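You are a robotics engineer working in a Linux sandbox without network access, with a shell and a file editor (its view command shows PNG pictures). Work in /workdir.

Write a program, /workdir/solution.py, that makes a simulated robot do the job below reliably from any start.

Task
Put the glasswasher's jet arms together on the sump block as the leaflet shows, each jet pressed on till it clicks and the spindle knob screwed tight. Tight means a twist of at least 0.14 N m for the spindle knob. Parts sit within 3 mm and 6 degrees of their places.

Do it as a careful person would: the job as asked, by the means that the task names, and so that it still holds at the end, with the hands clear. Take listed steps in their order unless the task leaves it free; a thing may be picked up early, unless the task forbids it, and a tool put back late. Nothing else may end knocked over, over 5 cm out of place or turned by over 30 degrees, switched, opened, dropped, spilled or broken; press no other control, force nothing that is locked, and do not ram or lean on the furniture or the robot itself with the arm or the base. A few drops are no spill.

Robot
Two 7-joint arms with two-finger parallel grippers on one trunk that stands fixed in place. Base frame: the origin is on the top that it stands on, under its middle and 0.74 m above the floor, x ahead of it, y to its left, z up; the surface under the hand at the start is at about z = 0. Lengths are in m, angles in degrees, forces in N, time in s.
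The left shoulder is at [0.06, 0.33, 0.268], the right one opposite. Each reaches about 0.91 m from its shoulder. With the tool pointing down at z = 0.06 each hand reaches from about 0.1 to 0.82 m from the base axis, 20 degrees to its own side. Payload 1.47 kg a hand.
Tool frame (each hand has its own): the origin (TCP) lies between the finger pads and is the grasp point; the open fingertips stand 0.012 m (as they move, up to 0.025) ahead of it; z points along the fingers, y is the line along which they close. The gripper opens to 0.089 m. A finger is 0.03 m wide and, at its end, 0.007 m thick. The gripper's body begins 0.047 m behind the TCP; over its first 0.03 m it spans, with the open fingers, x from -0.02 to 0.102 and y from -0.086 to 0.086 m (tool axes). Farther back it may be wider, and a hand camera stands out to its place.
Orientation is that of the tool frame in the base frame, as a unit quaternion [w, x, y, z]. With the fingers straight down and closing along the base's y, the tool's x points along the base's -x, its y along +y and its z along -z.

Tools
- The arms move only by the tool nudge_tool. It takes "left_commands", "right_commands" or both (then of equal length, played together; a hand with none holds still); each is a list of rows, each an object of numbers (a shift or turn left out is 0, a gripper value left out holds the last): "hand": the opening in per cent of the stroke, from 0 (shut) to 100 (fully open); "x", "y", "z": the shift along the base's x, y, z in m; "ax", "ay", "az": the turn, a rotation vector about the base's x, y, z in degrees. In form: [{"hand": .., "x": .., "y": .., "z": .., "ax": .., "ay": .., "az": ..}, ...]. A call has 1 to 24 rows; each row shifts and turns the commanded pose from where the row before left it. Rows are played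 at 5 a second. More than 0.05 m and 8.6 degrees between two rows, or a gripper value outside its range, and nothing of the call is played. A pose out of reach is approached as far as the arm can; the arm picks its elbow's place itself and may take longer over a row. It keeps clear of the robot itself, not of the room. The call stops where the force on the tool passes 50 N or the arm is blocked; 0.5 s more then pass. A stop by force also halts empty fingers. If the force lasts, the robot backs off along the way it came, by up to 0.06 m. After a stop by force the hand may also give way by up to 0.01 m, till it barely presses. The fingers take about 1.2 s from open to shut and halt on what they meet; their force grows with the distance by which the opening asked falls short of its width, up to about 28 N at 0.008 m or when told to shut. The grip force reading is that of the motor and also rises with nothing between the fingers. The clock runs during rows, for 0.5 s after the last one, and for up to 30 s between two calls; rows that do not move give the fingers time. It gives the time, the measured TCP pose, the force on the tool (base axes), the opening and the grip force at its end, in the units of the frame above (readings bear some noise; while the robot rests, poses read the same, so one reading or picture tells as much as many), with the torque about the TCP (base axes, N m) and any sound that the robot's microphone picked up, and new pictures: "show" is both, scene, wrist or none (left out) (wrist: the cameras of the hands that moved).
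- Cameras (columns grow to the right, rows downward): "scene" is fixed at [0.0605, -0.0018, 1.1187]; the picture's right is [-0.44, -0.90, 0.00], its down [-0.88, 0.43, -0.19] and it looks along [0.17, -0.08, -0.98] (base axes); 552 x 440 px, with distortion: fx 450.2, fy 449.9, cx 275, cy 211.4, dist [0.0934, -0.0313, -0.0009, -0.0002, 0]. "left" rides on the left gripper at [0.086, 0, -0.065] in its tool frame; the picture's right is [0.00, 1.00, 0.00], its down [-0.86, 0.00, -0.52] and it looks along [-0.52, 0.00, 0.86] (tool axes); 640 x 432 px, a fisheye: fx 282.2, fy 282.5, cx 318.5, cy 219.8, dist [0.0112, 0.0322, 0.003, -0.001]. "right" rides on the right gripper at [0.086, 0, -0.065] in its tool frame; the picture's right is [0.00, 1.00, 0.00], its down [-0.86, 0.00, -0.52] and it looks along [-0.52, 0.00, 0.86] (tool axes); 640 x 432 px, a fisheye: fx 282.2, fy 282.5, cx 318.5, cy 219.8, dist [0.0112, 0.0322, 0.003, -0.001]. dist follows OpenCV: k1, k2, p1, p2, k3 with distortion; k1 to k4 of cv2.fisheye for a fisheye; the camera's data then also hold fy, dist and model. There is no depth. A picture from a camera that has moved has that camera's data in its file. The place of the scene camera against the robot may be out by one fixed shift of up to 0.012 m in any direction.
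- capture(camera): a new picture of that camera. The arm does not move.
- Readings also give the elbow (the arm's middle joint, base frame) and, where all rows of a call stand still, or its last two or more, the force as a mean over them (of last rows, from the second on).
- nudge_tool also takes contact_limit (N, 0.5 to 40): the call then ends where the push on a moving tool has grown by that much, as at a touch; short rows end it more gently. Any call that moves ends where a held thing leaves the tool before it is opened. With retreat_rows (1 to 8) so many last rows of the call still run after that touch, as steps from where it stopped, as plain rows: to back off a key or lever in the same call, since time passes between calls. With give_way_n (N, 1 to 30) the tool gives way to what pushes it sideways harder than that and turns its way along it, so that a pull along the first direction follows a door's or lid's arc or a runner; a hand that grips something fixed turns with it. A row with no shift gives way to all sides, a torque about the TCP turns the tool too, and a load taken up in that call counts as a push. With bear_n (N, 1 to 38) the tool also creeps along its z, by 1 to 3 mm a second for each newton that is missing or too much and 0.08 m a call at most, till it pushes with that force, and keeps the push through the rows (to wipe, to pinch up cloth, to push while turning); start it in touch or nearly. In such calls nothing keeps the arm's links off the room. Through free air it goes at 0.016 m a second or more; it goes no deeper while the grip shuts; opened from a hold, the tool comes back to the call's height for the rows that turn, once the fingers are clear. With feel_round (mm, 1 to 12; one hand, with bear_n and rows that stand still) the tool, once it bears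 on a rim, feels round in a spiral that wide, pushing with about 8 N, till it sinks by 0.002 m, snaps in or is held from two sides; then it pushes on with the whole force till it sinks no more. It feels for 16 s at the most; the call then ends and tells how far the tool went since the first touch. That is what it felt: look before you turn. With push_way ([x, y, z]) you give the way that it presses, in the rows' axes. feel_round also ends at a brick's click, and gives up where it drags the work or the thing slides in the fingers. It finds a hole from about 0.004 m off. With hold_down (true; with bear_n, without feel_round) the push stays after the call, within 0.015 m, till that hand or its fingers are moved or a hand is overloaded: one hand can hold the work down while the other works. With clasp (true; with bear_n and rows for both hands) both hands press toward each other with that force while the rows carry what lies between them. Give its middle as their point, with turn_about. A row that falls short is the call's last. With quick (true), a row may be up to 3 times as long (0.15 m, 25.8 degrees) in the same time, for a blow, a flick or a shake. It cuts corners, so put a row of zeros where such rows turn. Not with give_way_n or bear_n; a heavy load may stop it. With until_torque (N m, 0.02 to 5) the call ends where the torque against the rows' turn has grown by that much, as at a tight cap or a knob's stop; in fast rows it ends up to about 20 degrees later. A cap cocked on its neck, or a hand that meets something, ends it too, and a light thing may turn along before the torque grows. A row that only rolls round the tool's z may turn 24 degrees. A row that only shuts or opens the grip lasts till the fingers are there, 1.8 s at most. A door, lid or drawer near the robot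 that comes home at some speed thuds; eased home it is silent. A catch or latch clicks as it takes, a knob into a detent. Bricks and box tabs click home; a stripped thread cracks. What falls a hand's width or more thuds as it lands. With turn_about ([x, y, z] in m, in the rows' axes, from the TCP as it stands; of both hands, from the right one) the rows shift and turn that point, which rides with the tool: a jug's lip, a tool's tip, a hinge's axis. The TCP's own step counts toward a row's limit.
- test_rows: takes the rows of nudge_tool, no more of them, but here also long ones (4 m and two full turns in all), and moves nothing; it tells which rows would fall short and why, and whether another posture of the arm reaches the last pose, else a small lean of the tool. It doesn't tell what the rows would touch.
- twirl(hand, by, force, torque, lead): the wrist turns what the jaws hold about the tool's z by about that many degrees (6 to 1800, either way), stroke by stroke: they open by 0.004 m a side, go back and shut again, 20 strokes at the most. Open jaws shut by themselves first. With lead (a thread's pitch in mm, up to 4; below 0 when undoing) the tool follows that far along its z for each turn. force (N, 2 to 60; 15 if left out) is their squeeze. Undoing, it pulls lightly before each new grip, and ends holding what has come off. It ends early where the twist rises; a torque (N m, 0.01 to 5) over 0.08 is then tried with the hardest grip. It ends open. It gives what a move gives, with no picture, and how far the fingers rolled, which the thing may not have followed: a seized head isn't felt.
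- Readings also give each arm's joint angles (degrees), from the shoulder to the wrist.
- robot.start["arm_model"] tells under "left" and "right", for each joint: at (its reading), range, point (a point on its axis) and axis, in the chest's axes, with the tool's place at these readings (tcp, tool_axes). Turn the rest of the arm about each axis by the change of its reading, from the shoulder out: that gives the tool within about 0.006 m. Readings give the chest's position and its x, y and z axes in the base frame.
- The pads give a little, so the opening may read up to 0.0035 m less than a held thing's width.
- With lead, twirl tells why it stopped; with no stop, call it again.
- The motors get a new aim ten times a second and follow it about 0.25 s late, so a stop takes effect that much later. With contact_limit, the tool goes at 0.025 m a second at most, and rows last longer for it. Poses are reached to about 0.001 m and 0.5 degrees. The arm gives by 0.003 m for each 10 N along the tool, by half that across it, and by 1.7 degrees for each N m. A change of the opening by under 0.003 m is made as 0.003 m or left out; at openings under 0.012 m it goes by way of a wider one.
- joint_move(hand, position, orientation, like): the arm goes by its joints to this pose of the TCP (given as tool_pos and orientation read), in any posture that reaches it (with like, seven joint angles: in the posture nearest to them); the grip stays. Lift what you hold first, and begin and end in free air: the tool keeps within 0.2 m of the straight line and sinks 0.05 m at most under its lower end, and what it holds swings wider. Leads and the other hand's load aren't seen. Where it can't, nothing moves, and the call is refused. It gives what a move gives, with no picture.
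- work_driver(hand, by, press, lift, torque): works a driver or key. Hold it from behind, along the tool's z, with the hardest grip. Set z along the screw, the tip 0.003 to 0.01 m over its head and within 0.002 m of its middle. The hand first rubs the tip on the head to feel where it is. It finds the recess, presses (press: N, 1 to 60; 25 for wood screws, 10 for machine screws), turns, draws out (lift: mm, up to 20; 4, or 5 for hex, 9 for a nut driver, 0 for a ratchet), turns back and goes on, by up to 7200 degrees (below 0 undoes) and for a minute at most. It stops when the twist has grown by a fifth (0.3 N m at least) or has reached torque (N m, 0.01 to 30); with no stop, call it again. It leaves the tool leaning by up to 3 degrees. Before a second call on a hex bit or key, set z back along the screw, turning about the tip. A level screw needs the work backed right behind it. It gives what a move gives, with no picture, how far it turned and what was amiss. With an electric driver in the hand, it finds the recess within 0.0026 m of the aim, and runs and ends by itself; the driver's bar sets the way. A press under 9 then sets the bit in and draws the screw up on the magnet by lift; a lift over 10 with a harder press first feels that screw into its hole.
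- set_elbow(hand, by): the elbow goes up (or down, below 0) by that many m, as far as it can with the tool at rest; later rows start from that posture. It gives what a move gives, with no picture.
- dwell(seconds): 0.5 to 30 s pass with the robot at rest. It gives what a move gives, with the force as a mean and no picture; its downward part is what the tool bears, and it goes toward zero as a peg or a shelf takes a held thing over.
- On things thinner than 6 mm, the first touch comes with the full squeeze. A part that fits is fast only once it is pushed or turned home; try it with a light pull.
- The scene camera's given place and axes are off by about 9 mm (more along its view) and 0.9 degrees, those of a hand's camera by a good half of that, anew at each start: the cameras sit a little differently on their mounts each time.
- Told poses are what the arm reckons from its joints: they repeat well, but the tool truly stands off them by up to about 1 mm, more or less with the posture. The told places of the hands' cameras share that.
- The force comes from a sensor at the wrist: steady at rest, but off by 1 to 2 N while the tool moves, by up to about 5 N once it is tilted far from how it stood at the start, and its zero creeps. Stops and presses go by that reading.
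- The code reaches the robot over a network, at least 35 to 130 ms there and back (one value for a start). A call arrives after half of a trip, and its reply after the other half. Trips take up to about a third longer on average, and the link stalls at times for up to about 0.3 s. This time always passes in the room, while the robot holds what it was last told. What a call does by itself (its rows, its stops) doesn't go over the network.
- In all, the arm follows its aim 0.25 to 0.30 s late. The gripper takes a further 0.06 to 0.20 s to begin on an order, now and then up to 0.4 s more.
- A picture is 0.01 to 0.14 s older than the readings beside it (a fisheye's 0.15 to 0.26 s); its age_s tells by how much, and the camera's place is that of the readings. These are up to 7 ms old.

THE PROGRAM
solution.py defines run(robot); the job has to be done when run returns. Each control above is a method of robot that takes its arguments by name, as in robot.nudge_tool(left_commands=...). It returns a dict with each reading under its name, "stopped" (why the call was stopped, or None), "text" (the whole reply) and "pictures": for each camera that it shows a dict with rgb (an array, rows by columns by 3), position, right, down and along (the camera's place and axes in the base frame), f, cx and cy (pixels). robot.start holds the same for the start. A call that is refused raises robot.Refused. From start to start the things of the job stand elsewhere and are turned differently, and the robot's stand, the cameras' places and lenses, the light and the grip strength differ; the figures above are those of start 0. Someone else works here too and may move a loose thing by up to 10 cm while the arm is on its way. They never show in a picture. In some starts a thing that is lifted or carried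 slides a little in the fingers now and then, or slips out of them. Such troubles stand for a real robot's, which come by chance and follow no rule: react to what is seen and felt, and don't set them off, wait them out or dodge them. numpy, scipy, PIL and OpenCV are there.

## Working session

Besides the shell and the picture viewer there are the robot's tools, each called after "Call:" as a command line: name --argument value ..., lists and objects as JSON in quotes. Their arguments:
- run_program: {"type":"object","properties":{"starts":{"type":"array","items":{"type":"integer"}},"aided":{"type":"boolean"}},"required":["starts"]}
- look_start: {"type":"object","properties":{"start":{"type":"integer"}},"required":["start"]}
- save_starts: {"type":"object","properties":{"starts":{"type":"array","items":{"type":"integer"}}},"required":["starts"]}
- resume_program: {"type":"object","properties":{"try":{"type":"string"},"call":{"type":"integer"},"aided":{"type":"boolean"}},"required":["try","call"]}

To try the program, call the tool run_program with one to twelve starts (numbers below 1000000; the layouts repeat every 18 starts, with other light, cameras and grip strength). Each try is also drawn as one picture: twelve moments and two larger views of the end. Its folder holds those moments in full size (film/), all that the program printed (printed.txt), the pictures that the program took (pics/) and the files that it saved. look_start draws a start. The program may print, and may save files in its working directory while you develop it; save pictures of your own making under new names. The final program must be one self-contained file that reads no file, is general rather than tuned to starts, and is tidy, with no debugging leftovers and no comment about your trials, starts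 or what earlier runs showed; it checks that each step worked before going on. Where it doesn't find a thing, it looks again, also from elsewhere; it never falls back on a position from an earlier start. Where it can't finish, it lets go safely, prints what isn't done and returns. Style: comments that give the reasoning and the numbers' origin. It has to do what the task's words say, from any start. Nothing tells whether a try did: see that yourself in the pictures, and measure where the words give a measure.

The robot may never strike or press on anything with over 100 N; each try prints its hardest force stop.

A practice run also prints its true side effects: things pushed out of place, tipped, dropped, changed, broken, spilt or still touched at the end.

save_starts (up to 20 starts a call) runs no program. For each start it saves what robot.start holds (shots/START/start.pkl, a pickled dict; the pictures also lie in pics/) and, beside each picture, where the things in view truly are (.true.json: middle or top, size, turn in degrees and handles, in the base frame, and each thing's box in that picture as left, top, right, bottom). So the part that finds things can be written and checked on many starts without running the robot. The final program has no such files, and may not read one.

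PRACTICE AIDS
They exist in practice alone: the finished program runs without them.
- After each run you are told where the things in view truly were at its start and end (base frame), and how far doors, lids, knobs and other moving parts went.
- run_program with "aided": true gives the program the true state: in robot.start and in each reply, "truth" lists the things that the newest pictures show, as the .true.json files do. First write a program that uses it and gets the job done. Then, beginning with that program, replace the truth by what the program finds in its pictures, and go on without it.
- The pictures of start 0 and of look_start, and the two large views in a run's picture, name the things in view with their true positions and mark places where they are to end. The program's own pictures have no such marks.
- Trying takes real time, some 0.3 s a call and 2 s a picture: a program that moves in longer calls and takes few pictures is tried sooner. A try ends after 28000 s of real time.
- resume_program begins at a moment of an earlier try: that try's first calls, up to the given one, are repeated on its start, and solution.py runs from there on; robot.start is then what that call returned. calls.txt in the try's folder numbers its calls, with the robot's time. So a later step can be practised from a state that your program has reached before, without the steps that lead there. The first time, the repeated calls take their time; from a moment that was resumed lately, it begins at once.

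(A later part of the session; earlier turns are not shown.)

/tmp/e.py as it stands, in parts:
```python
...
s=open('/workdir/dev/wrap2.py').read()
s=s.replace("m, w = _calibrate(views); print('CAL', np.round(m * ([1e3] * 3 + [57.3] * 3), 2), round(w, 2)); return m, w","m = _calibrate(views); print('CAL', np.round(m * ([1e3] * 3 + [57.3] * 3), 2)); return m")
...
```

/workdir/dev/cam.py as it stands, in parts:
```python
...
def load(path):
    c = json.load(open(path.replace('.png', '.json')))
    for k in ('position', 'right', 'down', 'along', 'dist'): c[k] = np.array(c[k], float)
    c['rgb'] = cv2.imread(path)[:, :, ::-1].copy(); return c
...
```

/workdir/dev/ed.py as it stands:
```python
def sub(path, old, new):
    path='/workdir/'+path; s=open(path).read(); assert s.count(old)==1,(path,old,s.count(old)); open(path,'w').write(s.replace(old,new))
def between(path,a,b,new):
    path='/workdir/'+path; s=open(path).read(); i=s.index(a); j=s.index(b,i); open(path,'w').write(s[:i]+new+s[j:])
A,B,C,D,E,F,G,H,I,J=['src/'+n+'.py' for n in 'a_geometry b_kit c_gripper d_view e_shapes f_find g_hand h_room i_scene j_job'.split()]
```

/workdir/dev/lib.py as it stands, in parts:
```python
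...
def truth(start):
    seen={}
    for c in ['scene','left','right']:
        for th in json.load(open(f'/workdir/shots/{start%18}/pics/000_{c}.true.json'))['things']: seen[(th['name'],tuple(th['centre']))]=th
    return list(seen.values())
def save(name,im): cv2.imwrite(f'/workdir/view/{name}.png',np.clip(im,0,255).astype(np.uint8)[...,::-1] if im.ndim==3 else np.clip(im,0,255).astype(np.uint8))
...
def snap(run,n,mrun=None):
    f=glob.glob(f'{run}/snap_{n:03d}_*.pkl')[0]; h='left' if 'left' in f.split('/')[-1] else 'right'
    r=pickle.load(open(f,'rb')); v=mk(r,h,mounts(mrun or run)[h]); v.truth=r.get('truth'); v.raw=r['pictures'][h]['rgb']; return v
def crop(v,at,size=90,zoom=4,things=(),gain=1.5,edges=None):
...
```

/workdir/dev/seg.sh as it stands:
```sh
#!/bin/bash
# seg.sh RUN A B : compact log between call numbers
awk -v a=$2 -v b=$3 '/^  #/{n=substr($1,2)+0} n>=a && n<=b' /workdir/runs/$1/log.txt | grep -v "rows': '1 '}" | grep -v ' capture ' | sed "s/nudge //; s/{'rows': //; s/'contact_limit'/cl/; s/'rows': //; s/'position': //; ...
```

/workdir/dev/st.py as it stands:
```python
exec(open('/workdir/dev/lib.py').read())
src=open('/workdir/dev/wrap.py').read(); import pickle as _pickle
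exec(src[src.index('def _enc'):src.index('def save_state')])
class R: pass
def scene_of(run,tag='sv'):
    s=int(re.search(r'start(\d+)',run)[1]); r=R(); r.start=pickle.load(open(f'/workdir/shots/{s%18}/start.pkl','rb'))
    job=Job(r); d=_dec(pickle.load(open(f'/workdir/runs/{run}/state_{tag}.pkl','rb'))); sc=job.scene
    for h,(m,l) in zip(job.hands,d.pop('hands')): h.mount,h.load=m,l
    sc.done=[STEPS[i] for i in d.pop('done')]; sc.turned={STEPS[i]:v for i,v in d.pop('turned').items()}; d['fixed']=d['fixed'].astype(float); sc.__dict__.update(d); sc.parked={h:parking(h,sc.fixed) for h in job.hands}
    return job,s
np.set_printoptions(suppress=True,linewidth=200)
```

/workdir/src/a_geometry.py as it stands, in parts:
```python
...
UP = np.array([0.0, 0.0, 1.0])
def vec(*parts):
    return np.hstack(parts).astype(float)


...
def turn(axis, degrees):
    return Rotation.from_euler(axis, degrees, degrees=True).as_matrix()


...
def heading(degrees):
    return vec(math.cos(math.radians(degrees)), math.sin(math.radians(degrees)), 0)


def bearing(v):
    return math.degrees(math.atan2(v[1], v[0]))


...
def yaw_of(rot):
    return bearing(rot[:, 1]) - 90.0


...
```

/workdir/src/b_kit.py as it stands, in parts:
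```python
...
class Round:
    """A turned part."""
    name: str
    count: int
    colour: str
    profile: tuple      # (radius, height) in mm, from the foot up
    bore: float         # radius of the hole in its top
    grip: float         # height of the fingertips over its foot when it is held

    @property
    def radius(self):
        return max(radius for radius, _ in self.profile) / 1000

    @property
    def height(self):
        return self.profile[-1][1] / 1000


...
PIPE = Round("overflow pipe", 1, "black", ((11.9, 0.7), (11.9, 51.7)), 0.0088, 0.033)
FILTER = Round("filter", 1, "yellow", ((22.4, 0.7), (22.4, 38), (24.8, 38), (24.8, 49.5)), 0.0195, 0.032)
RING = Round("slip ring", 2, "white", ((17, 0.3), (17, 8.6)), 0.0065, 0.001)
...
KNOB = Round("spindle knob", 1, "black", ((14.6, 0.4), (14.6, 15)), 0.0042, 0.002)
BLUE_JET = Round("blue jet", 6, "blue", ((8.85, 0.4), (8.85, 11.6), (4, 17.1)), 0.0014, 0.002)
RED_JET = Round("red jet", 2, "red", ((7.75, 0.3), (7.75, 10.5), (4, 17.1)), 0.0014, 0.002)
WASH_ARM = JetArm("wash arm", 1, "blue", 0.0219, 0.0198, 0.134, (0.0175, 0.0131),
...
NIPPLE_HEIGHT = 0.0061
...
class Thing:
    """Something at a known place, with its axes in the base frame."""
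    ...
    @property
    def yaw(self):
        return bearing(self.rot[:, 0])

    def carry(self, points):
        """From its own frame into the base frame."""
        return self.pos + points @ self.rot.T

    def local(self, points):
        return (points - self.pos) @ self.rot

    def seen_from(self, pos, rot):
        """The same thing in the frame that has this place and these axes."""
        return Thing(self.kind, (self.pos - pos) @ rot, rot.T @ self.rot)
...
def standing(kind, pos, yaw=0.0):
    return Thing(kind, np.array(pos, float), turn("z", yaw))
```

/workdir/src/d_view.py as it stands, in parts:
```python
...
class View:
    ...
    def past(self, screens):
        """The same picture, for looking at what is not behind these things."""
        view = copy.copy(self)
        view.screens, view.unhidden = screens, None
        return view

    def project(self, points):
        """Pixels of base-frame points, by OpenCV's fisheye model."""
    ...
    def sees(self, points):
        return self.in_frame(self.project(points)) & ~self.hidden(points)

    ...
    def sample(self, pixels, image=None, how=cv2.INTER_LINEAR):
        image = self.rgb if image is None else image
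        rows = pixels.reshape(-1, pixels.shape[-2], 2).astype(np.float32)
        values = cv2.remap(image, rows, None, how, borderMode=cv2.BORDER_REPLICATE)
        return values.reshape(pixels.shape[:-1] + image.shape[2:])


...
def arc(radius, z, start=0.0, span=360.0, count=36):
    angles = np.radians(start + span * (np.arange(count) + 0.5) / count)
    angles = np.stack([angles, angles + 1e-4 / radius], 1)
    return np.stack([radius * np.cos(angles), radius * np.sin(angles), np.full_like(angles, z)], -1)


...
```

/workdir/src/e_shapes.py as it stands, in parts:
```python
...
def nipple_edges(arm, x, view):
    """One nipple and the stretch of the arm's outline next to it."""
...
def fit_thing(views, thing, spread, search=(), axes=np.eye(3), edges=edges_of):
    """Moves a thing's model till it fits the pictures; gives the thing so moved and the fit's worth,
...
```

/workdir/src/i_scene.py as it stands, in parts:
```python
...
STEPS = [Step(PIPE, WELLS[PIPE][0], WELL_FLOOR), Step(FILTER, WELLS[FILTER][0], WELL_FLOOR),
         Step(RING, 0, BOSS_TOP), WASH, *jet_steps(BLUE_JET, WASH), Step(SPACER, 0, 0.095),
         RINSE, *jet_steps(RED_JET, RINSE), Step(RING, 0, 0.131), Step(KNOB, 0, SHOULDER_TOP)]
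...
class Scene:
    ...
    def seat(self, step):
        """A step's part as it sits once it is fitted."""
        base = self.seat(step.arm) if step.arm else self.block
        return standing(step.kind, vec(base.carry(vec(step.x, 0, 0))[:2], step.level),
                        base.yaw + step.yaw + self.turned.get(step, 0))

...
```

```bash
cd /workdir && W=150 dev/seg.sh 021_start57 325 377 | grep  '^FIT\|TOP\|snap' | cut -c1-150; python - <<'E'
exec(open('/workdir/dev/lib.py').read())
run='/workdir/runs/021_start57'
ns=[int(f.split('_')[-2]) for f in sorted(glob.glob(run+'/snap_3[3-6]*'))]; print(ns)
ims=[]
for n in ns[:4]:
    v=snap(run,n); 
    print(n,[ (t['name'],t['centre'],{k:t[k] for k in t if k not in ('name','centre','box','size','top')}) for t in v.truth['things'] if t['name'] in('rinse arm','red jet')] if isinstance(v.truth,dict) else [(t['name'],{k:t[k] for k in t if k not in ('name','box')}) for t in v.truth if t['name'] in('rinse arm','red jet')])
    ims.append(crop(v,(0.24,-0.164,0.135),(75,100),3))
save('a',np.hstack(ims))
E
```

```text
FIT check_load red jet d[-0.1 0. 0. ] r[0. 0. 0.] at [ 208.7 -166.8 262.4] yaw 179.5 worth 0.60 free [-0.9 -0.1 28.5] tilt -1.0 w0.68
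FIT measure_arm rinse arm d[-1.2 0.4 0. ] r[0. 0. 0.3] at [ 325.7 -166.6 117. ] yaw 0.0 worth 0.59 
FIT check_load red jet d[-0.1 -0. -0. ] r[0. 0. 0.] at [ 227. -167.1 152.7] yaw 179.5 worth 0.56 free [-0.7 -0.1 28.3] tilt -1.3 w0.72
FIT measure_arm rinse arm d[ 1. -0.2 0. ] r[ 0. 0. -0.2] at [ 327.9 -167.2 117. ] yaw -0.2 worth 0.42 
FIT find_nipple rinse arm d[0.7 0.1 0. ] r[0. 0. 0.] at [ 328.7 -167.1 117. ] yaw -0.2 worth 0.55 
FIT check_load red jet d[-0. 0. -0.] r[0. 0. 0.] at [ 227.3 -166.6 152.3] yaw 179.5 worth 0.54 free [-1. -0.1 28.6] tilt -1.3 w0.68
FIT measure_arm rinse arm d[ 2.7 -1.3 0. ] r[ 0. 0. -0.9] at [ 329.7 -168.2 117. ] yaw -1.1 worth 0.47 
FIT find_nipple rinse arm d[-0.1 0.4 0. ] r[0. 0. 0.] at [ 329.6 -167.8 117. ] yaw -1.1 worth 0.64 
FIT check_load red jet d[ 0.2 0. -0. ] r[0. 0. 0.] at [ 227.1 -164.9 152.1] yaw 179.5 worth 0.56 free [-1.4 -0.1 29.2] tilt -0.6 w0.68
FIT measure_arm rinse arm d[-1.3 -0.2 0. ] r[0. 0. 0.3] at [ 325.7 -167.2 117. ] yaw -0.8 worth 0.46 
FIT find_nipple rinse arm d[1.2 0.8 0. ] r[0. 0. 0.] at [ 326.8 -166.4 117. ] yaw -0.8 worth 0.71 
 #373 l 1 x-0.2 y+0.8 z-3 -> [220.9 -164.7 157.9] F[-1.4 0.6 20.1] w0.0 g22 {heard: snap
TOP True
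FIT check_seated red jet d[-0.5 1.3 -0.3] r[0. 0. 0.] at [ 226.4 -164.2 130.5] yaw -0.8 worth 0.79 
[332, 342, 352, 362]
332 [('rinse arm', {'centre': [0.325, -0.167, 0.128], 'size': [0.24, 0.032, 0.021], 'yaw': 0.0, 'tilt': 0, 'foot_top_z': [0.117, 0.138]}), ('red jet', {'centre': [0.224, -0.167, 0.161], 'size': [0.016, 0.016, 0.017], 'yaw': -29.0, 'tilt': 7, 'foot_top_z': [0.151, 0.171]}), ('red jet', {'centre': [0.425, -0.168, 0.14], 'size': [0.016, 0.016, 0.017], 'yaw': 129.0, 'tilt': 0, 'foot_top_z': [0.131, 0.148]})]
342 [('rinse arm', {'centre': [0.325, -0.167, 0.128], 'size': [0.24, 0.032, 0.021], 'yaw': -1.0, 'tilt': 0, 'foot_top_z': [0.117, 0.138]}), ('red jet', {'centre': [0.225, -0.167, 0.161], 'size': [0.016, 0.016, 0.017], 'yaw': -29.0, 'tilt': 7, 'foot_top_z': [0.151, 0.17]}), ('red jet', {'centre': [0.425, -0.169, 0.14], 'size': [0.016, 0.016, 0.017], 'yaw': 128.0, 'tilt': 0, 'foot_top_z': [0.131, 0.148]})]
352 [('rinse arm', {'centre': [0.325, -0.168, 0.128], 'size': [0.24, 0.032, 0.021], 'yaw': -1.0, 'tilt': 0, 'foot_top_z': [0.117, 0.138]}), ('red jet', {'centre': [0.225, -0.165, 0.161], 'size': [0.016, 0.016, 0.017], 'yaw': -29.0, 'tilt': 7, 'foot_top_z': [0.151, 0.171]}), ('red jet', {'centre': [0.425, -0.17, 0.14], 'size': [0.016, 0.016, 0.017], 'yaw': 128.0, 'tilt': 0, 'foot_top_z': [0.131, 0.148]})]
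362 [('rinse arm', {'centre': [0.325, -0.167, 0.128], 'size': [0.24, 0.032, 0.021], 'yaw': -1.0, 'tilt': 0, 'foot_top_z': [0.117, 0.138]}), ('red jet', {'centre': [0.225, -0.166, 0.141], 'size': [0.016, 0.016, 0.017], 'yaw': -30.0, 'tilt': 0, 'foot_top_z': [0.132, 0.149]}), ('red jet', {'centre': [0.425, -0.169, 0.14], 'size': [0.016, 0.016, 0.017], 'yaw': 128.0, 'tilt': 0, 'foot_top_z': [0.131, 0.148]})]
```

View /workdir/view/a.png

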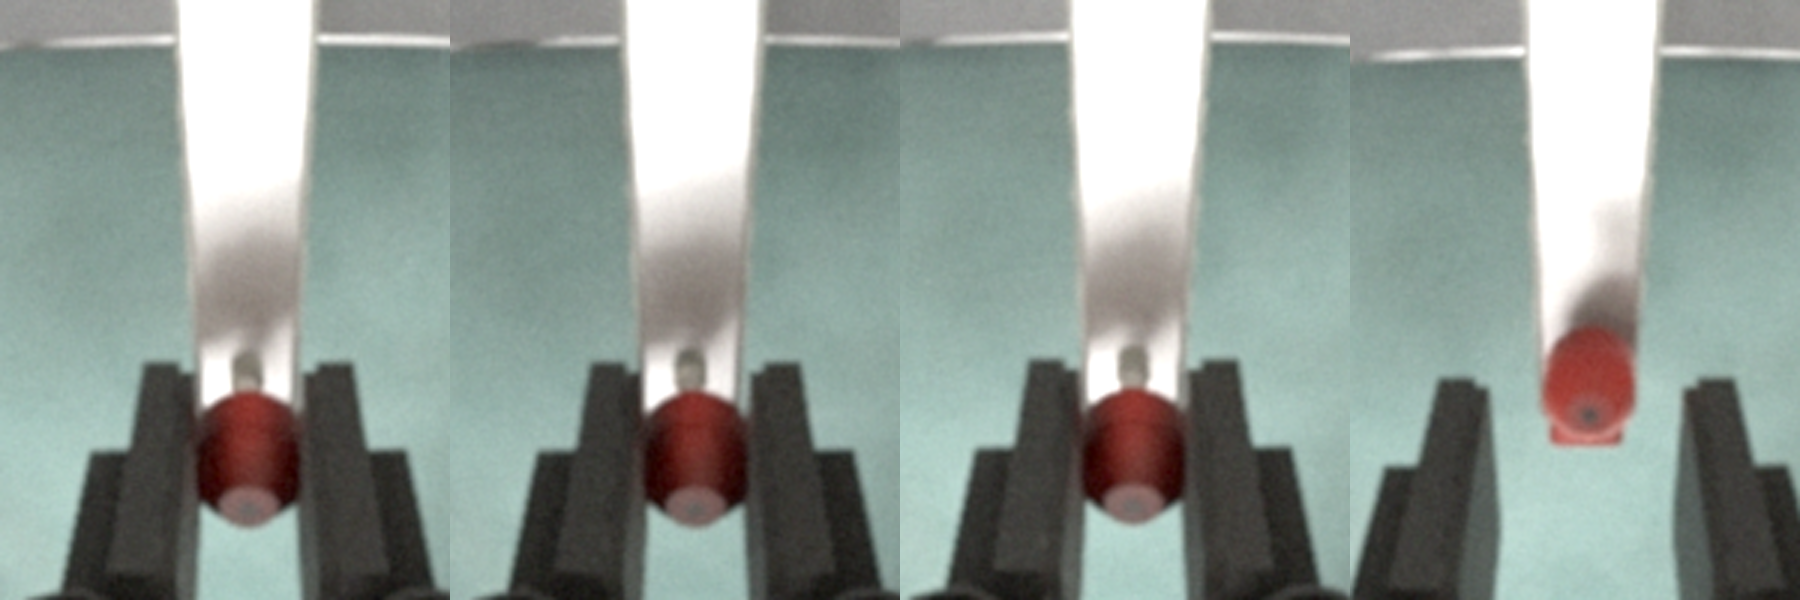

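```bash
cd /workdir && cat dev/replay.py; cat > dev/t_nip.py <<'E'
exec(open('/workdir/dev/lib.py').read())
def arr(s): return np.array(s.split(),float)
def cases(pat):
    out=[]
    for run in sorted(glob.glob('/workdir/runs/'+pat)):
        n=None; seen={}
        for l in open(run+'/log.txt'):
            m=re.match(r'  #(\d+) capture',l)
            if m: n=int(m[1])
            if l.startswith('STEP') and l.split()[1].isdigit(): k=int(l.split()[1])
            m=re.match(r'FIT (\w+) (.*?) d\[(.*?)\] r\[(.*?)\] at \[(.*?)\] yaw (\S+) worth (\S+)',l)
            if m:
                seen[m[1]]=dict(d=arr(m[3])/1e3,r=arr(m[4]),at=arr(m[5])/1e3,yaw=float(m[6]),w=float(m[7]))
                if m[1]=='find_nipple': out.append(dict(run=run,n=n,k=k,**seen))
    return out
def setup(c):
    v=snap(c['run'],c['n']); st=STEPS[c['k']]; tr=v.truth['things'] if isinstance(v.truth,dict) else v.truth
    a=c['measure_arm']; yaw=a['yaw']-a['r'][2]; seat=standing(st.arm.kind,a['at']-turn('z',yaw)@a['d'],yaw)
    jet=standing(st.kind,c['check_load']['at'],c['check_load']['yaw'])
    tj=min((t for t in tr if t['name']==st.kind.name),key=lambda t:np.linalg.norm(np.array(t['centre'])-jet.pos))
    ta=[t for t in tr if t['name']==st.arm.kind.name][0]
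    way=heading(a['yaw']); tilt=math.radians(tj['tilt'])*0.0087*np.sign(st.x) if '018' not in c['run'] else 0
    true_along=(np.array(ta['centre'])-np.array(tj['centre']))@way+tilt   # hub minus jet's foot
    return v,st,seat,jet,way,true_along,ta,tj
if __name__=='__main__':
    rows=[]
    for c in cases('018*')+cases('02[01]*'):
        try: v,st,seat,jet,way,ta_,ta,tj=setup(c)
        except Exception as e: continue
        if abs(tj['centre'][2]-0.009-jet.pos[2])>0.002 or ta['centre'][2]<0.08: continue
        look=np.sign(heading(yaw_of(v.tool_rot))@way)
        e=lambda p:1e3*((p-jet.pos)@way-ta_)*look
        rows.append((int(c['run'][-2:]),c['k'],look*np.sign(st.x),e(seat.pos),e(c['measure_arm']['at']),e(c['find_nipple']['at']),c['find_nipple']['w'],ta['tilt']))
    r=np.array(rows); pickle.dump(r,open('/tmp/nip.pkl','wb'))
    for name,sel in (('blue in',(r[:,1]<10)&(r[:,2]<0)),('blue out',(r[:,1]<10)&(r[:,2]>0)),('red in',(r[:,1]>10)&(r[:,2]<0)),('red out',(r[:,1]>10)&(r[:,2]>0))):
        print(name,sel.sum(),'mean',r[sel,3:6].mean(0).round(1),'sd',r[sel,3:6].std(0).round(1),'bad',(np.abs(r[sel,5])>1.6).sum(),'tilts',np.unique(r[sel,7],return_counts=True))
    print(r[np.abs(r[:,5])>1.6].round(1))
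E
python dev/t_nip.py
```

```text
# rebuilds the inputs of logged fits of an (old style) run
exec(open('/workdir/dev/st.py').read())
KINDS={k.name:k for k in ROUND_KINDS+(WASH_ARM,RINSE_ARM)}
def fits(run):
    n=0;step=None;out=[]
    for l in open(f'/workdir/runs/{run}/log.txt'):
        if l.startswith('  #'): n=int(l[3:].split()[0])
        if l.startswith('STEP'): step=l.split()[1]
        m=re.match(r'FIT (\w+) (.*?) d\[(.*?)\] r\[(.*?)\] at \[(.*?)\] yaw (\S+) worth ([\d.]+)',l)
        if m: out.append(dict(who=m[1],kind=KINDS.get(m[2],m[2]),d=np.array(m[3].split(),float)/1e3,r=np.array(m[4].split(),float),at=np.array(m[5].split(),float)/1e3,yaw=float(m[6]),worth=float(m[7]),n=n,step=step))
    return out
def true_block(run):
    for f in sorted(glob.glob(f'/workdir/runs/{run}/snap_*.pkl'))[:40]:
        for t in pickle.load(open(f,'rb'))['truth'] or []:
            if t['name']=='sump block': return standing('block',(*t['centre'][:2],0),-90)
    job,_=scene_of(run); b=job.scene.block.pos
    return standing('block',(round((b[0]-0.025)/0.05)*0.05+0.025,round((b[1]+0.0175)/0.05)*0.05-0.0175,0),-90)
blue in 42 mean [0.3 0.2 0.6] sd [5.1 4.2 4.1] bad 12 tilts (array([0.]), array([42]))
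blue out 72 mean [-6.5 -7.  -6.9] sd [38.2 37.9 37.8] bad 12 tilts (array([0.]), array([72]))
red in 30 mean [-8.  -7.6 -7.4] sd [13.8 13.3 13.4] bad 10 tilts (array([ 0.,  6., 61.]), array([23,  1,  6]))
red out 18 mean [-2.3 -1.7 -1.7] sd [4.4 3.9 3.6] bad 5 tilts (array([ 0., 61.]), array([17,  1]))
[[ 5.400e+01  9.000e+00 -1.000e+00 -6.200e+00 -2.800e+00 -2.800e+00
   5.000e-01  0.000e+00]
 [ 5.600e+01  9.000e+00  1.000e+00 -1.100e+00 -4.400e+00 -4.300e+00
   4.000e-01  0.000e+00]
 [ 5.600e+01  1.200e+01 -1.000e+00 -8.000e-01  1.600e+00  1.700e+00
   4.000e-01  6.000e+00]
 [ 5.700e+01  4.000e+00  1.000e+00 -5.300e+00 -1.600e+00  3.700e+00
   0.000e+00  0.000e+00]
 [ 5.700e+01  7.000e+00  1.000e+00 -1.000e-01  9.000e-01  1.900e+00
   5.000e-01  0.000e+00]
 [ 5.700e+01  8.000e+00 -1.000e+00 -7.100e+00 -3.000e+00 -3.000e+00
   0.000e+00  0.000e+00]
 [ 5.700e+01  1.200e+01 -1.000e+00 -1.900e+00 -2.000e+00 -2.000e+00
   5.000e-01  0.000e+00]
 [ 5.700e+01  1.200e+01 -1.000e+00 -2.000e-01 -2.700e+00 -2.700e+00
   4.000e-01  0.000e+00]
 [ 5.900e+01  4.000e+00  1.000e+00 -2.300e+00 -3.600e+00 -3.600e+00
   0.000e+00  0.000e+00]
 [ 5.900e+01  9.000e+00  1.000e+00 -2.000e-01 -4.200e+00 -4.000e+00
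   4.000e-01  0.000e+00]
 [ 5.900e+01  9.000e+00  1.000e+00  8.000e-01 -2.800e+00 -2.800e+00
   6.000e-01  0.000e+00]
 [ 6.000e+01  5.000e+00 -1.000e+00 -2.200e+00 -2.900e+00 -2.500e+00
   9.000e-01  0.000e+00]
 [ 6.000e+01  7.000e+00 -1.000e+00 -1.700e+00 -2.800e+00 -2.100e+00
   7.000e-01  0.000e+00]
 [ 6.000e+01  7.000e+00 -1.000e+00 -1.800e+00 -2.100e+00 -1.900e+00
   7.000e-01  0.000e+00]
 [ 6.100e+01  1.300e+01  1.000e+00 -2.500e+00 -1.100e+00 -1.600e+00
   8.000e-01  0.000e+00]
 [ 6.100e+01  1.300e+01  1.000e+00 -2.100e+00 -2.000e+00 -1.600e+00
   7.000e-01  0.000e+00]
 [ 6.200e+01  7.000e+00 -1.000e+00  9.900e+00  6.800e+00  6.300e+00
   4.000e-01  0.000e+00]
 [ 6.200e+01  7.000e+00 -1.000e+00  7.900e+00  5.000e+00  3.700e+00
   5.000e-01  0.000e+00]
 [ 6.200e+01  8.000e+00  1.000e+00 -5.700e+00 -6.800e+00 -6.700e+00
   4.000e-01  0.000e+00]
 [ 6.200e+01  9.000e+00 -1.000e+00 -7.800e+00 -3.700e+00 -5.500e+00
   5.000e-01  0.000e+00]
 [ 6.200e+01  1.200e+01 -1.000e+00 -3.400e+01 -3.110e+01 -3.140e+01
   4.000e-01  6.100e+01]
 [ 6.200e+01  1.200e+01 -1.000e+00 -3.490e+01 -3.900e+01 -3.890e+01
   3.000e-01  6.100e+01]
 [ 6.200e+01  1.200e+01 -1.000e+00 -3.590e+01 -3.300e+01 -3.290e+01
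   3.000e-01  6.100e+01]
 [ 6.200e+01  1.200e+01 -1.000e+00 -3.800e+01 -3.520e+01 -3.540e+01
   5.000e-01  6.100e+01]
 [ 6.200e+01  1.200e+01 -1.000e+00 -3.610e+01 -3.340e+01 -3.370e+01
   6.000e-01  6.100e+01]
 [ 6.200e+01  1.200e+01 -1.000e+00 -3.330e+01 -3.190e+01 -3.210e+01
   5.000e-01  6.100e+01]
 [ 6.200e+01  1.200e+01  1.000e+00 -2.020e+01 -1.740e+01 -1.630e+01
   3.000e-01  6.100e+01]
 [ 6.300e+01  9.000e+00  1.000e+00  1.400e+00 -3.900e+00 -3.800e+00
   5.000e-01  0.000e+00]
 [ 6.300e+01  1.200e+01 -1.000e+00 -1.000e-01 -3.400e+00 -3.400e+00
   4.000e-01  0.000e+00]
 [ 6.400e+01  8.000e+00  1.000e+00 -2.355e+02 -2.346e+02 -2.340e+02
   5.000e-01  0.000e+00]
 [ 6.400e+01  8.000e+00  1.000e+00 -2.283e+02 -2.276e+02 -2.271e+02
   3.000e-01  0.000e+00]
 [ 6.500e+01  7.000e+00 -1.000e+00  1.680e+01  1.330e+01  1.350e+01
   4.000e-01  0.000e+00]
 [ 6.500e+01  7.000e+00 -1.000e+00  1.560e+01  1.760e+01  1.740e+01
   4.000e-01  0.000e+00]
 [ 6.500e+01  7.000e+00 -1.000e+00  7.100e+00  7.100e+00  7.000e+00
   7.000e-01  0.000e+00]
 [ 6.500e+01  7.000e+00 -1.000e+00  6.400e+00  6.400e+00  6.200e+00
   7.000e-01  0.000e+00]
 [ 5.700e+01  7.000e+00  1.000e+00  5.000e-01  1.100e+00  2.500e+00
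   4.000e-01  0.000e+00]
 [ 5.700e+01  7.000e+00  1.000e+00 -3.700e+00 -3.500e+00 -4.400e+00
   8.000e-01  0.000e+00]
 [ 5.700e+01  1.300e+01  1.000e+00  0.000e+00 -1.000e+00 -1.800e+00
   6.000e-01  0.000e+00]
 [ 5.700e+01  1.300e+01  1.000e+00 -8.000e-01 -3.500e+00 -3.400e+00
   6.000e-01  0.000e+00]]
```

```bash
cd /workdir && python - <<'E'
__name__='x'
exec(open('/workdir/dev/t_nip.py').read())
np.set_printoptions(suppress=True,linewidth=200)
ims=[];seen=set()
for c in cases('018*'):
    key=(c['run'],c['k']>10)
    if key in seen or c['k'] not in (8,9,12,13): continue
    try: v,st,seat,jet,way,ta_,ta,tj=setup(c)
    except Exception: continue
    seen.add(key)
    im=crop(v,jet.pos*(1,1,0)+(st.level+0.004)*UP,(36,50),3,gain=1.2); cv2.putText(im,'%s %d'%(c['run'][-2:],c['k']),(2,14),0,0.5,(255,255,0),1); ims.append(im)
while len(ims)%7: ims.append(ims[0]*0)
save('a',np.vstack([np.hstack(ims[i:i+7]) for i in range(0,len(ims),7)]))
E
```

```text
Traceback (most recent call last):
  File "<stdin>", line 2, in <module>
  File "<string>", line 1, in <module>
  File "<string>", line 2, in <module>
  File "/workdir/src/i_scene.py", line 3, in <module>
    @dataclass(frozen=True, eq=False)
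     ~~~~~~~~~^^^^^^^^^^^^^^^^^^^^^^^
AttributeError: 'NoneType' object has no attribute '__dict__'. Did you mean: '__dir__'?
```

View /workdir/view/a.png

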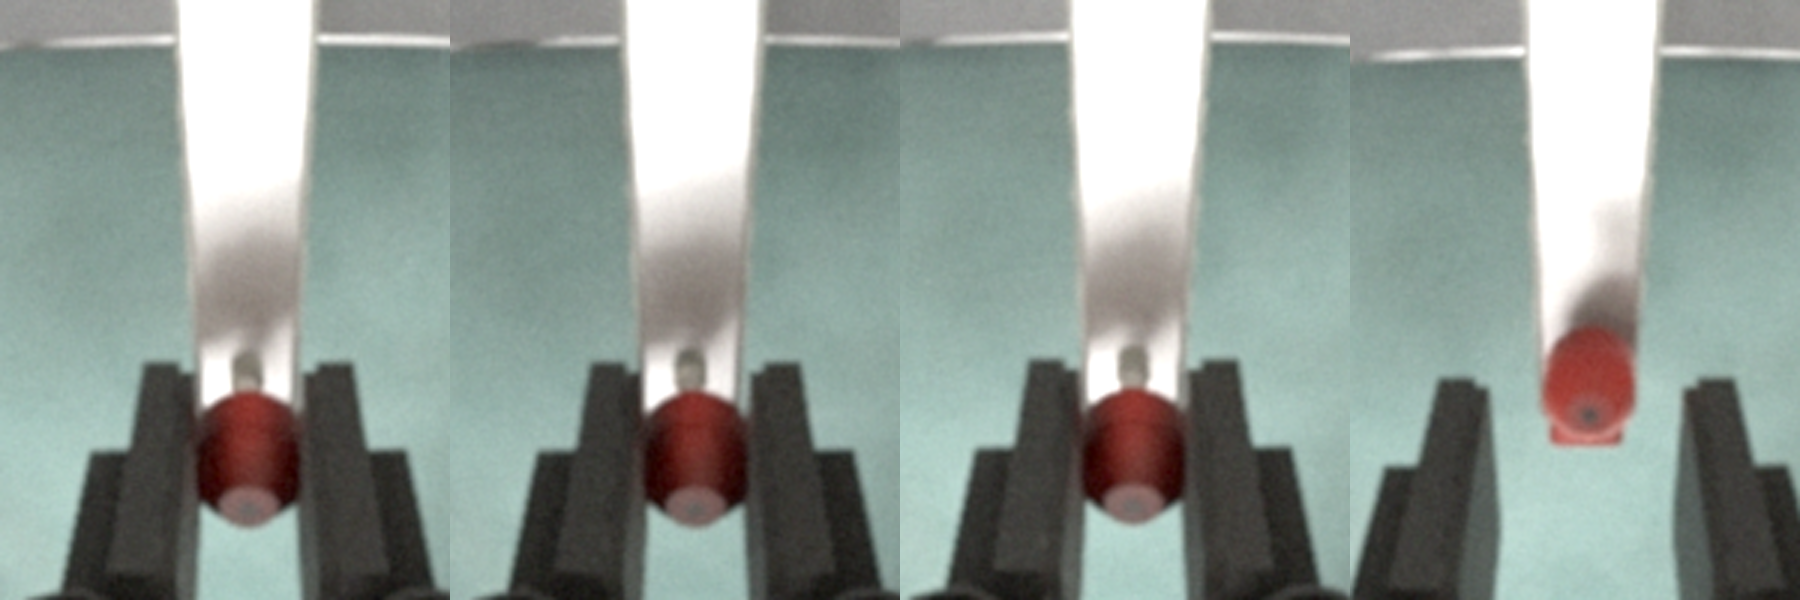

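```bash
cd /workdir && sed -i "s/if __name__=='__main__':/if sys.argv[0].endswith('t_nip.py'):/" dev/t_nip.py && python - <<'E'
exec(open('/workdir/dev/t_nip.py').read())
np.set_printoptions(suppress=True,linewidth=200)
ims=[];seen=set()
for c in cases('018*'):
    key=(c['run'],c['k']>10)
    if key in seen or c['k'] not in (8,9,12,13): continue
    try: v,st,seat,jet,way,ta_,ta,tj=setup(c)
    except Exception: continue
    seen.add(key)
    im=crop(v,jet.pos*(1,1,0)+(st.level+0.004)*UP,(36,50),3,gain=1.2); cv2.putText(im,'%s %d'%(c['run'][-2:],c['k']),(2,14),0,0.5,(255,255,0),1); ims.append(im)
while len(ims)%7: ims.append(ims[0]*0)
save('a',np.vstack([np.hstack(ims[i:i+7]) for i in range(0,len(ims),7)]))
E
```

```text
(no output)
```

View /workdir/view/a.png

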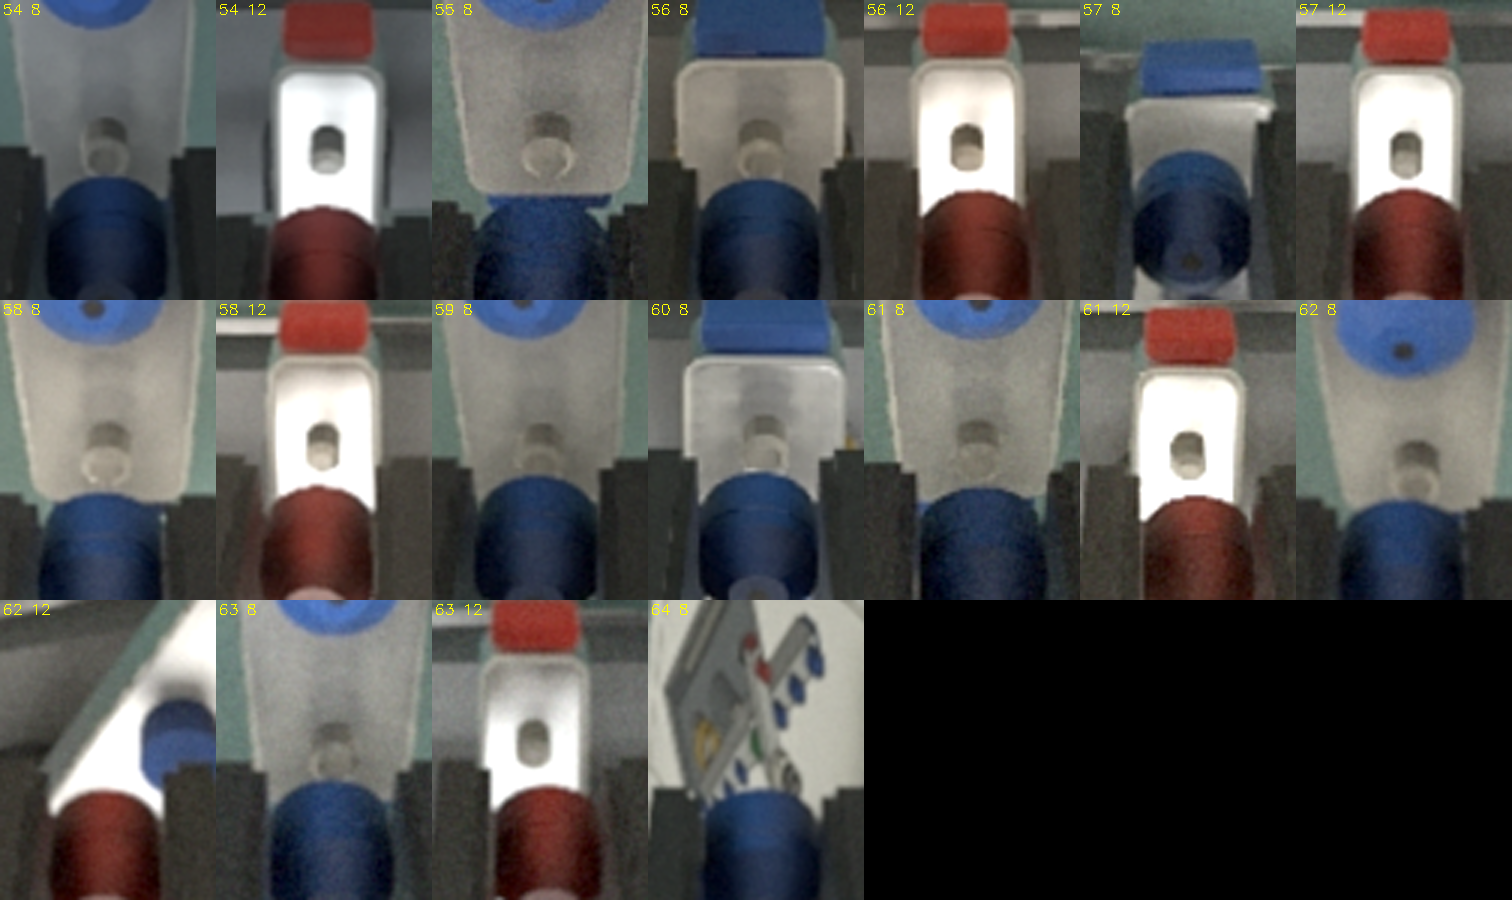

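```bash
cd /workdir && cat > /tmp/t1.py <<'E'
exec(open('/workdir/dev/t_nip.py').read())
np.set_printoptions(suppress=True,linewidth=200)
def find_shade(view, arm, x):
    kind=arm.kind; foot=vec(x,0,kind.height)
    facing=bearing(arm.local(view.pos)-foot); r=kind.nipple_radius
    wall=np.vstack([arc(r,z,facing-50,100,7)[:,0] for z in np.linspace(0.001,NIPPLE_HEIGHT-0.0015,4)])
    around=np.vstack([arc(r+0.0012,0,facing-90,180,14)[:,0],arc(r-0.0012,NIPPLE_HEIGHT,facing-70,140,10)[:,0]])
    shifts=np.mgrid[-0.005:0.0051:0.00025,-0.002:0.0021:0.00025,0:1].reshape(3,-1).T
    grey=np.log(view.rgb.mean(2)+10)
    pts=lambda p:arm.carry(foot+shifts[:,None]+p)
    w,a=(view.sample(view.project(pts(p)),grey) for p in (wall,around))
    ok=view.sees(pts(np.vstack([wall,around]))).all(1)
    score=np.where(ok,a.mean(1)-w.mean(1),-1)
    i=score.argmax()
    return Thing(kind,arm.carry(shifts[i]),arm.rot),score[i]
rows=[]
for c in cases('018*')+cases('02[01]*'):
    try: v,st,seat,jet,way,ta_,ta,tj=setup(c)
    except Exception as e: continue
    if abs(tj['centre'][2]-0.009-jet.pos[2])>0.002 or ta['centre'][2]<0.08 or ta['tilt']>10: continue
    look=np.sign(heading(yaw_of(v.tool_rot))@way)
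    e=lambda p:1e3*((p-jet.pos)@way-ta_)*look
    if abs(e(seat.pos))>4.5: continue
    a=c['measure_arm']; arm=standing(seat.kind,a['at']-way*((a['at']-seat.pos)@way),a['yaw'])
    vv=v.past([jet]); new,s=find_shade(vv,arm,st.x)
    near,w=fit_thing([vv],new,(0.0005,0.0005,0,0,0,0),edges=lambda t,v:nipple_edges(t,st.x,v),axes=new.rot)
    rows.append((int(c['run'][-2:]),c['n'],c['k'],look*np.sign(st.x),e(seat.pos),e(c['find_nipple']['at']),e(new.pos),e(near.pos),s,w,1e3*arm.local(new.pos)[1],1e3*arm.local(near.pos)[1]))
r=np.array(rows)
for name,sel in (('blue in',(r[:,2]<10)&(r[:,3]<0)),('blue out',(r[:,2]<10)&(r[:,3]>0)),('red in',(r[:,2]>10)&(r[:,3]<0)),('red out',(r[:,2]>10)&(r[:,3]>0))):
    print(name,sel.sum(),'median',np.median(r[sel,4:10],0).round(2),'sd',r[sel,4:8].std(0).round(1),'bad',(np.abs(r[sel,4:8])>1.6).sum(0),'min score',r[sel,8].min().round(2))
print(r[(np.abs(r[:,6:8])>1.6).any(1)].round(2))
E
python /tmp/t1.py
```

```text
blue in 30 median [-0.06 -0.4  -0.54 -0.35  0.31  0.76] sd [1.5 0.8 0.8 0.8] bad [8 3 5 3] min score 0.05
blue out 64 median [ 0.   -0.3  -0.08 -0.15  0.33  0.74] sd [1.4 1.2 1.2 1.3] bad [9 8 5 7] min score 0.03
red in 24 median [-0.86 -0.75 -0.15 -0.66  0.84  0.81] sd [1.  1.  1.  0.9] bad [7 4 2 1] min score -1.0
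red out 17 median [-1.37 -0.91  0.04 -0.45  0.6   0.75] sd [0.8 0.9 0.7 0.7] bad [6 4 0 1] min score 0.1
[[ 56.   222.     4.     1.     0.9   -0.1    4.15   4.68   0.13   0.39   1.75   1.18]
 [ 56.   653.    12.    -1.    -1.3   -0.9   -2.05  -0.91   0.35   0.68   0.75   0.9 ]
 [ 57.   412.     7.     1.    -0.09   1.91   1.16   2.23   0.29   0.59   0.25  -0.07]
 [ 57.   908.    12.    -1.    -1.9   -2.04   3.1    2.55  -1.     0.4   -2.    -2.13]
 [ 59.   267.     4.     1.    -2.32  -3.6   -0.82  -2.58   0.24   0.67   0.5   -0.07]
 [ 60.   373.     5.    -1.    -2.19  -2.5   -2.69  -2.53   0.4    0.92  -0.25  -0.44]
 [ 60.   677.     7.    -1.    -1.68  -2.11  -1.93  -1.99   0.26   0.58   0.5   -0.18]
 [ 60.   693.     7.    -1.    -1.84  -1.92  -1.84  -1.91   0.26   0.7    0.25  -0.11]
 [ 60.   838.     7.    -1.    -4.3   -0.2   -2.05  -0.21   0.1    0.87   1.5   -0.08]
 [ 61.   666.    13.     1.    -2.52  -1.65  -1.02  -1.65   0.6    0.76   0.75   0.63]
 [ 62.   234.     4.     1.     1.    -0.3    2.     2.31   0.22   0.34   1.5    1.26]
 [ 63.   217.     4.     1.    -0.2   -0.2   -5.2   -4.75   0.03   0.42  -0.5    0.01]
 [ 64.   390.     5.     1.    -0.8   -0.5    2.2    2.92   0.18   0.52  -1.     0.08]
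 [ 65.   338.     6.    -1.    -4.05   0.16  -2.05   0.18   0.05   0.75  -1.75  -0.75]
 [ 57.   146.     7.     1.    -3.7   -4.35  -4.45  -4.34   0.4    0.74   0.25  -0.5 ]]
```

```bash
cd /workdir && python - <<'E'
import re,glob,collections
d=collections.defaultdict(list)
for f in glob.glob('runs/01[3-8]*/log.txt')+glob.glob('runs/02*/log.txt'):
    prev=None
    for l in open(f):
        m=re.match(r'FIT (\w+) (.*?) d\[(.*?)\].* worth ([\d.]+)',l)
        if m and '018' in f: d[m[1],m[2]].append(float(m[4]))
import numpy as np
for k in sorted(d): v=np.sort(d[k]); print(k,len(v),v[:6],np.percentile(v,[10,50]).round(2))
E
cat dev/slides.py; python dev/slides.py 018 2>&1 | tail -20 | cut -c1-200
```

```text
('check_load', 'blue jet') 441 [0.1  0.15 0.15 0.16 0.17 0.19] [0.4  0.74]
('check_load', 'filter') 48 [0.45 0.49 0.54 0.55 0.55 0.56] [0.56 0.62]
('check_load', 'overflow pipe') 48 [0.32 0.72 0.72 0.73 0.73 0.74] [0.74 0.91]
('check_load', 'red jet') 134 [0.23 0.23 0.28 0.29 0.29 0.31] [0.42 0.68]
('check_load', 'rinse arm') 21 [0.46 0.52 0.54 0.54 0.61 0.62] [0.54 0.64]
('check_load', 'slip ring') 45 [0.18 0.6  0.61 0.63 0.63 0.63] [0.63 0.72]
('check_load', 'spacer') 25 [0.52 0.52 0.58 0.58 0.62 0.67] [0.58 0.74]
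('check_load', 'spindle knob') 8 [0.46 0.46 0.47 0.53 0.54 0.56] [0.46 0.54]
('check_load', 'wash arm') 44 [0.26 0.5  0.55 0.57 0.61 0.62] [0.61 0.71]
('check_seated', 'blue jet') 64 [0.23 0.26 0.27 0.29 0.31 0.31] [0.33 0.72]
('check_seated', 'filter') 12 [0.64 0.65 0.67 0.68 0.68 0.69] [0.65 0.69]
('check_seated', 'overflow pipe') 12 [0.61 0.62 0.63 0.63 0.65 0.65] [0.62 0.65]
('check_seated', 'red jet') 6 [0.49 0.65 0.7  0.71 0.74 0.88] [0.57 0.7 ]
('check_seated', 'rinse arm') 7 [0.22 0.42 0.43 0.47 0.51 0.54] [0.34 0.47]
('check_seated', 'slip ring') 14 [0.63 0.66 0.66 0.66 0.67 0.67] [0.66 0.68]
('check_seated', 'spacer') 7 [0.5  0.58 0.65 0.65 0.69 0.71] [0.55 0.65]
('check_seated', 'spindle knob') 2 [0.53 0.67] [0.54 0.6 ]
('check_seated', 'wash arm') 12 [0.15 0.18 0.31 0.46 0.57 0.58] [0.19 0.64]
('find_nipple', 'rinse arm') 54 [0.   0.27 0.28 0.3  0.38 0.39] [0.4  0.74]
('find_nipple', 'wash arm') 140 [0. 0. 0. 0. 0. 0.] [0.  0.7]
('measure_arm', 'rinse arm') 84 [0.34 0.36 0.4  0.41 0.42 0.42] [0.46 0.62]
('measure_arm', 'wash arm') 241 [0.   0.25 0.31 0.32 0.32 0.35] [0.52 0.68]
('measure_block', 'block') 225 [0.27 0.28 0.28 0.32 0.32 0.39] [0.49 0.64]
('pick', 'blue jet') 108 [0.42 0.45 0.48 0.62 0.66 0.66] [0.75 0.86]
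('pick', 'filter') 12 [0.52 0.61 0.63 0.65 0.65 0.66] [0.61 0.66]
('pick', 'overflow pipe') 12 [0.64 0.65 0.68 0.69 0.7  0.72] [0.65 0.74]
('pick', 'red jet') 28 [0.59 0.6  0.68 0.7  0.72 0.74] [0.69 0.8 ]
('pick', 'rinse arm') 7 [0.65 0.72 0.73 0.73 0.75 0.81] [0.69 0.73]
('pick', 'slip ring') 16 [0.56 0.83 0.85 0.86 0.86 0.86] [0.84 0.88]
('pick', 'spacer') 9 [0.61 0.71 0.75 0.77 0.78 0.8 ] [0.69 0.78]
('pick', 'spindle knob') 3 [0.67 0.74 0.74] [0.68 0.74]
('pick', 'wash arm') 15 [0.62 0.67 0.69 0.75 0.77 0.79] [0.68 0.82]
# from the truth in aided runs: the held part in the tool frame at each check_load
import re,glob,sys,pickle,numpy as np
from scipy.spatial.transform import Rotation
np.set_printoptions(suppress=True)
for run in sorted(glob.glob('/workdir/runs/'+sys.argv[1]+'*')):
    seqs=[];n=0
    for l in open(run+'/log.txt'):
        if l.startswith('  #'): n=int(l[3:].split()[0])
        if l.startswith('FIT pick'): seqs.append([])
        if 'contact_limit' in l and seqs and len(seqs[-1])>1: seqs.append([None])
        m=re.match(r'FIT check_load (.*?) d\[.*worth ([\d.]+) free',l)
        if m and (not seqs[-1] or seqs[-1][0] is not None):
            f=glob.glob(f'{run}/snap_{n:03d}_*.pkl')[0]; h='left' if 'left' in f.split('/')[-1] else 'right'; r=pickle.load(open(f,'rb'))
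            q=r[h+'_orientation']; R=Rotation.from_quat([*q[1:],q[0]]).as_matrix(); p=np.array(r[h+'_tool_pos'])
            c=[t for t in r['truth'] or [] if t['name']==m[1]]
            if not c: continue
            t=min(c,key=lambda t:np.linalg.norm(t['centre']-p)); loc=(t['centre']-p)@R*1e3
            if np.linalg.norm(loc)<70: seqs[-1].append((m[1],n,loc,t.get('tilt'),float(m[2]),r[h+'_width']))
    for s in seqs:
        if len(s)<2 or s[0] is None: continue
        if max(np.abs(e[2]-s[0][2]).max() for e in s)>1.9 or max(e[3] or 0 for e in s)>3:
            print(run[-2:],s[0][0],' | '.join('#%d %s t%s w%.2f'%(e[1],e[2].round(1),e[3],e[4]) for e in s))
54 blue jet #240 [-0.3 -1.  18.1] t0 w0.68 | #243 [-0.6 -0.8 18.4] t0 w0.83 | #248 [ 1.5 -0.1 22. ] t1 w0.15 | #251 [ 1.   0.4 21.7] t1 w0.35
57 red jet #1128 [ 0.4  1.1 19.3] t89 w0.35 | #1131 [ 0.6  1.2 19.8] t89 w0.38 | #1136 [ 0.3  0.5 19.5] t79 w0.48 | #1139 [-0.1  0.1 19.3] t79 w0.45
57 red jet #1250 [-0.  -0.9 19.4] t90 w0.23 | #1253 [ 0.3 -1.1 19.6] t90 w0.23 | #1258 [ 0.5 -1.  18.9] t92 w0.32 | #1261 [ 0.8 -1.1 19.5] t92 w0.34
58 slip ring #108 [-0.3  0.5 20.3] t0 w0.85 | #111 [-0.   0.3 20.8] t0 w0.84 | #118 [-0.6  0.1 18.2] t1 w0.18
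60 overflow pipe #50 [-0.2 -0.8 31.8] t0 w0.84 | #53 [-0.7 -0.2 31.4] t0 w0.96 | #59 [ 0.1  0.6 32. ] t1 w0.96 | #62 [-0.3 -0.3 28.9] t0 w0.32
61 wash arm #212 [-1.3  0.2 13.1] t0 w0.79 | #215 [-1.4 -0.2 14. ] t0 w0.75 | #222 [-1.7  0.2 17.1] t1 w0.26
65 blue jet #474 [-5.7  1.2 18. ] t135 w0.19 | #477 [-5.9  1.2 18.2] t135 w0.27 | #482 [-5.9  0.9 17.8] t135 w0.35 | #485 [-6.   1.3 18.6] t134 w0.34
65 blue jet #592 [-5.9 -0.5 18.5] t135 w0.21 | #595 [-6.2 -0.1 18.4] t135 w0.36 | #600 [-6.6 -0.4 18.1] t129 w0.44 | #603 [-6.5  0.5 18.3] t131 w0.41
65 blue jet #707 [-8.5 -0.5 19.2] t135 w0.31 | #710 [-8.6  0.1 19.7] t135 w0.29 | #715 [-7.7  0.2 19.1] t130 w0.39 | #718 [-7.9  0.6 19. ] t130 w0.33
```

```bash
cd /workdir && python - <<'E'
exec(open('/workdir/dev/ed.py').read())
# ---- kit
sub(B,'''    grip: float         # height of the fingertips over its foot when it is held

    @property
    def radius(self):''','''    grip: float         # height of the fingertips over its foot when it is held
    tilts: tuple = (90,)    # how else it can come to rest after a fall

    @property
    def radius(self):''')
sub(B,'''FILTER = Round("filter", 1, "yellow", ((22.4, 0.7), (22.4, 38), (24.8, 38), (24.8, 49.5)), 0.0195, 0.032)''',
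'''FILTER = Round("filter", 1, "yellow", ((22.4, 0.7), (22.4, 38), (24.8, 38), (24.8, 49.5)), 0.0195, 0.032,
               (86, 180))''')
sub(B,'((8.85, 0.4), (8.85, 11.6), (4, 17.1)), 0.0014, 0.002)','((8.85, 0.4), (8.85, 11.6), (4, 17.1)), 0.0014, 0.002,\n                 (90, 133, 180))')
sub(B,'((7.75, 0.3), (7.75, 10.5), (4, 17.1)), 0.0014, 0.002)','((7.75, 0.3), (7.75, 10.5), (4, 17.1)), 0.0014, 0.002,\n                (90, 122, 180))')
sub(B,'''    def yaw(self):
        return bearing(self.rot[:, 0])
''','''    def yaw(self):
        """The way its x points; for a part that has fallen over, the way its top points."""
        return yaw_of(self.rot)

    @property
    def tilt(self):
        return math.degrees(math.acos(np.clip(self.rot[2, 2], -1, 1)))

    @property
    def fallen(self):
        return self.tilt > 45
''')
sub(B,'''    return Thing(kind, np.array(pos, float), turn("z", yaw))
''','''    return Thing(kind, np.array(pos, float), turn("z", yaw))


def resting(kind, pos, yaw, tilt):
    """A part at rest on the bench with its foot over `pos`, so far tilted toward `yaw`."""
    sine, cosine = math.sin(math.radians(tilt)), math.cos(math.radians(tilt))
    foot = max(radius * sine - z * cosine for radius, z in kind.profile) / 1000 if tilt else 0
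    return Thing(kind, vec(pos[:2], foot), turn("z", yaw) @ turn("y", tilt))


def settled(part):
    """How a part comes to rest when it is let go just over the bench."""
    tilts = (0, *part.kind.tilts) if isinstance(part.kind, Round) else (0,)
    return resting(part.kind, part.pos, part.yaw, min(tilts, key=lambda tilt: abs(tilt - part.tilt)))
''')
E
python - <<'E'
exec(open('/workdir/dev/lib.py').read())
# all pictures of tipped parts in aided runs, from close by
for f in sorted(glob.glob('/workdir/runs/018*/snap*.pkl')):
    r=pickle.load(open(f,'rb')); h='left' if 'left' in f.split('/')[-1] else 'right'
    p=np.array(r[h+'_tool_pos'])
    for t in r['truth'] or []:
        if (t.get('tilt') or 0)>30 and t['centre'][2]<0.04 and 0.07<p[2]<0.13 and np.linalg.norm(np.array(t['centre'])[:2]-p[:2])<0.05: print(f[14:],t['name'],t['centre'],t['yaw'],t['tilt'],t['foot_top_z'],p)
E
```

```text
018_start57/snap_1123_right.pkl red jet [0.152, -0.002, 0.008] -176.0 88 [-0.003, 0.019] [0.1545 0.0014 0.0953]
018_start57/snap_1245_right.pkl red jet [0.182, 0.038, 0.008] -59.0 90 [-0.001, 0.017] [0.183  0.0401 0.0959]
018_start65/snap_469_right.pkl blue jet [0.246, 0.297, 0.009] -43.0 135 [-0.006, 0.024] [0.2494 0.2981 0.0958]
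018_start65/snap_587_right.pkl blue jet [0.117, 0.085, 0.009] -34.0 135 [-0.006, 0.023] [0.1175 0.0887 0.0954]
018_start65/snap_702_right.pkl blue jet [0.475, -0.597, 0.009] -140.0 135 [-0.006, 0.023] [ 0.4783 -0.5961  0.0957]
```

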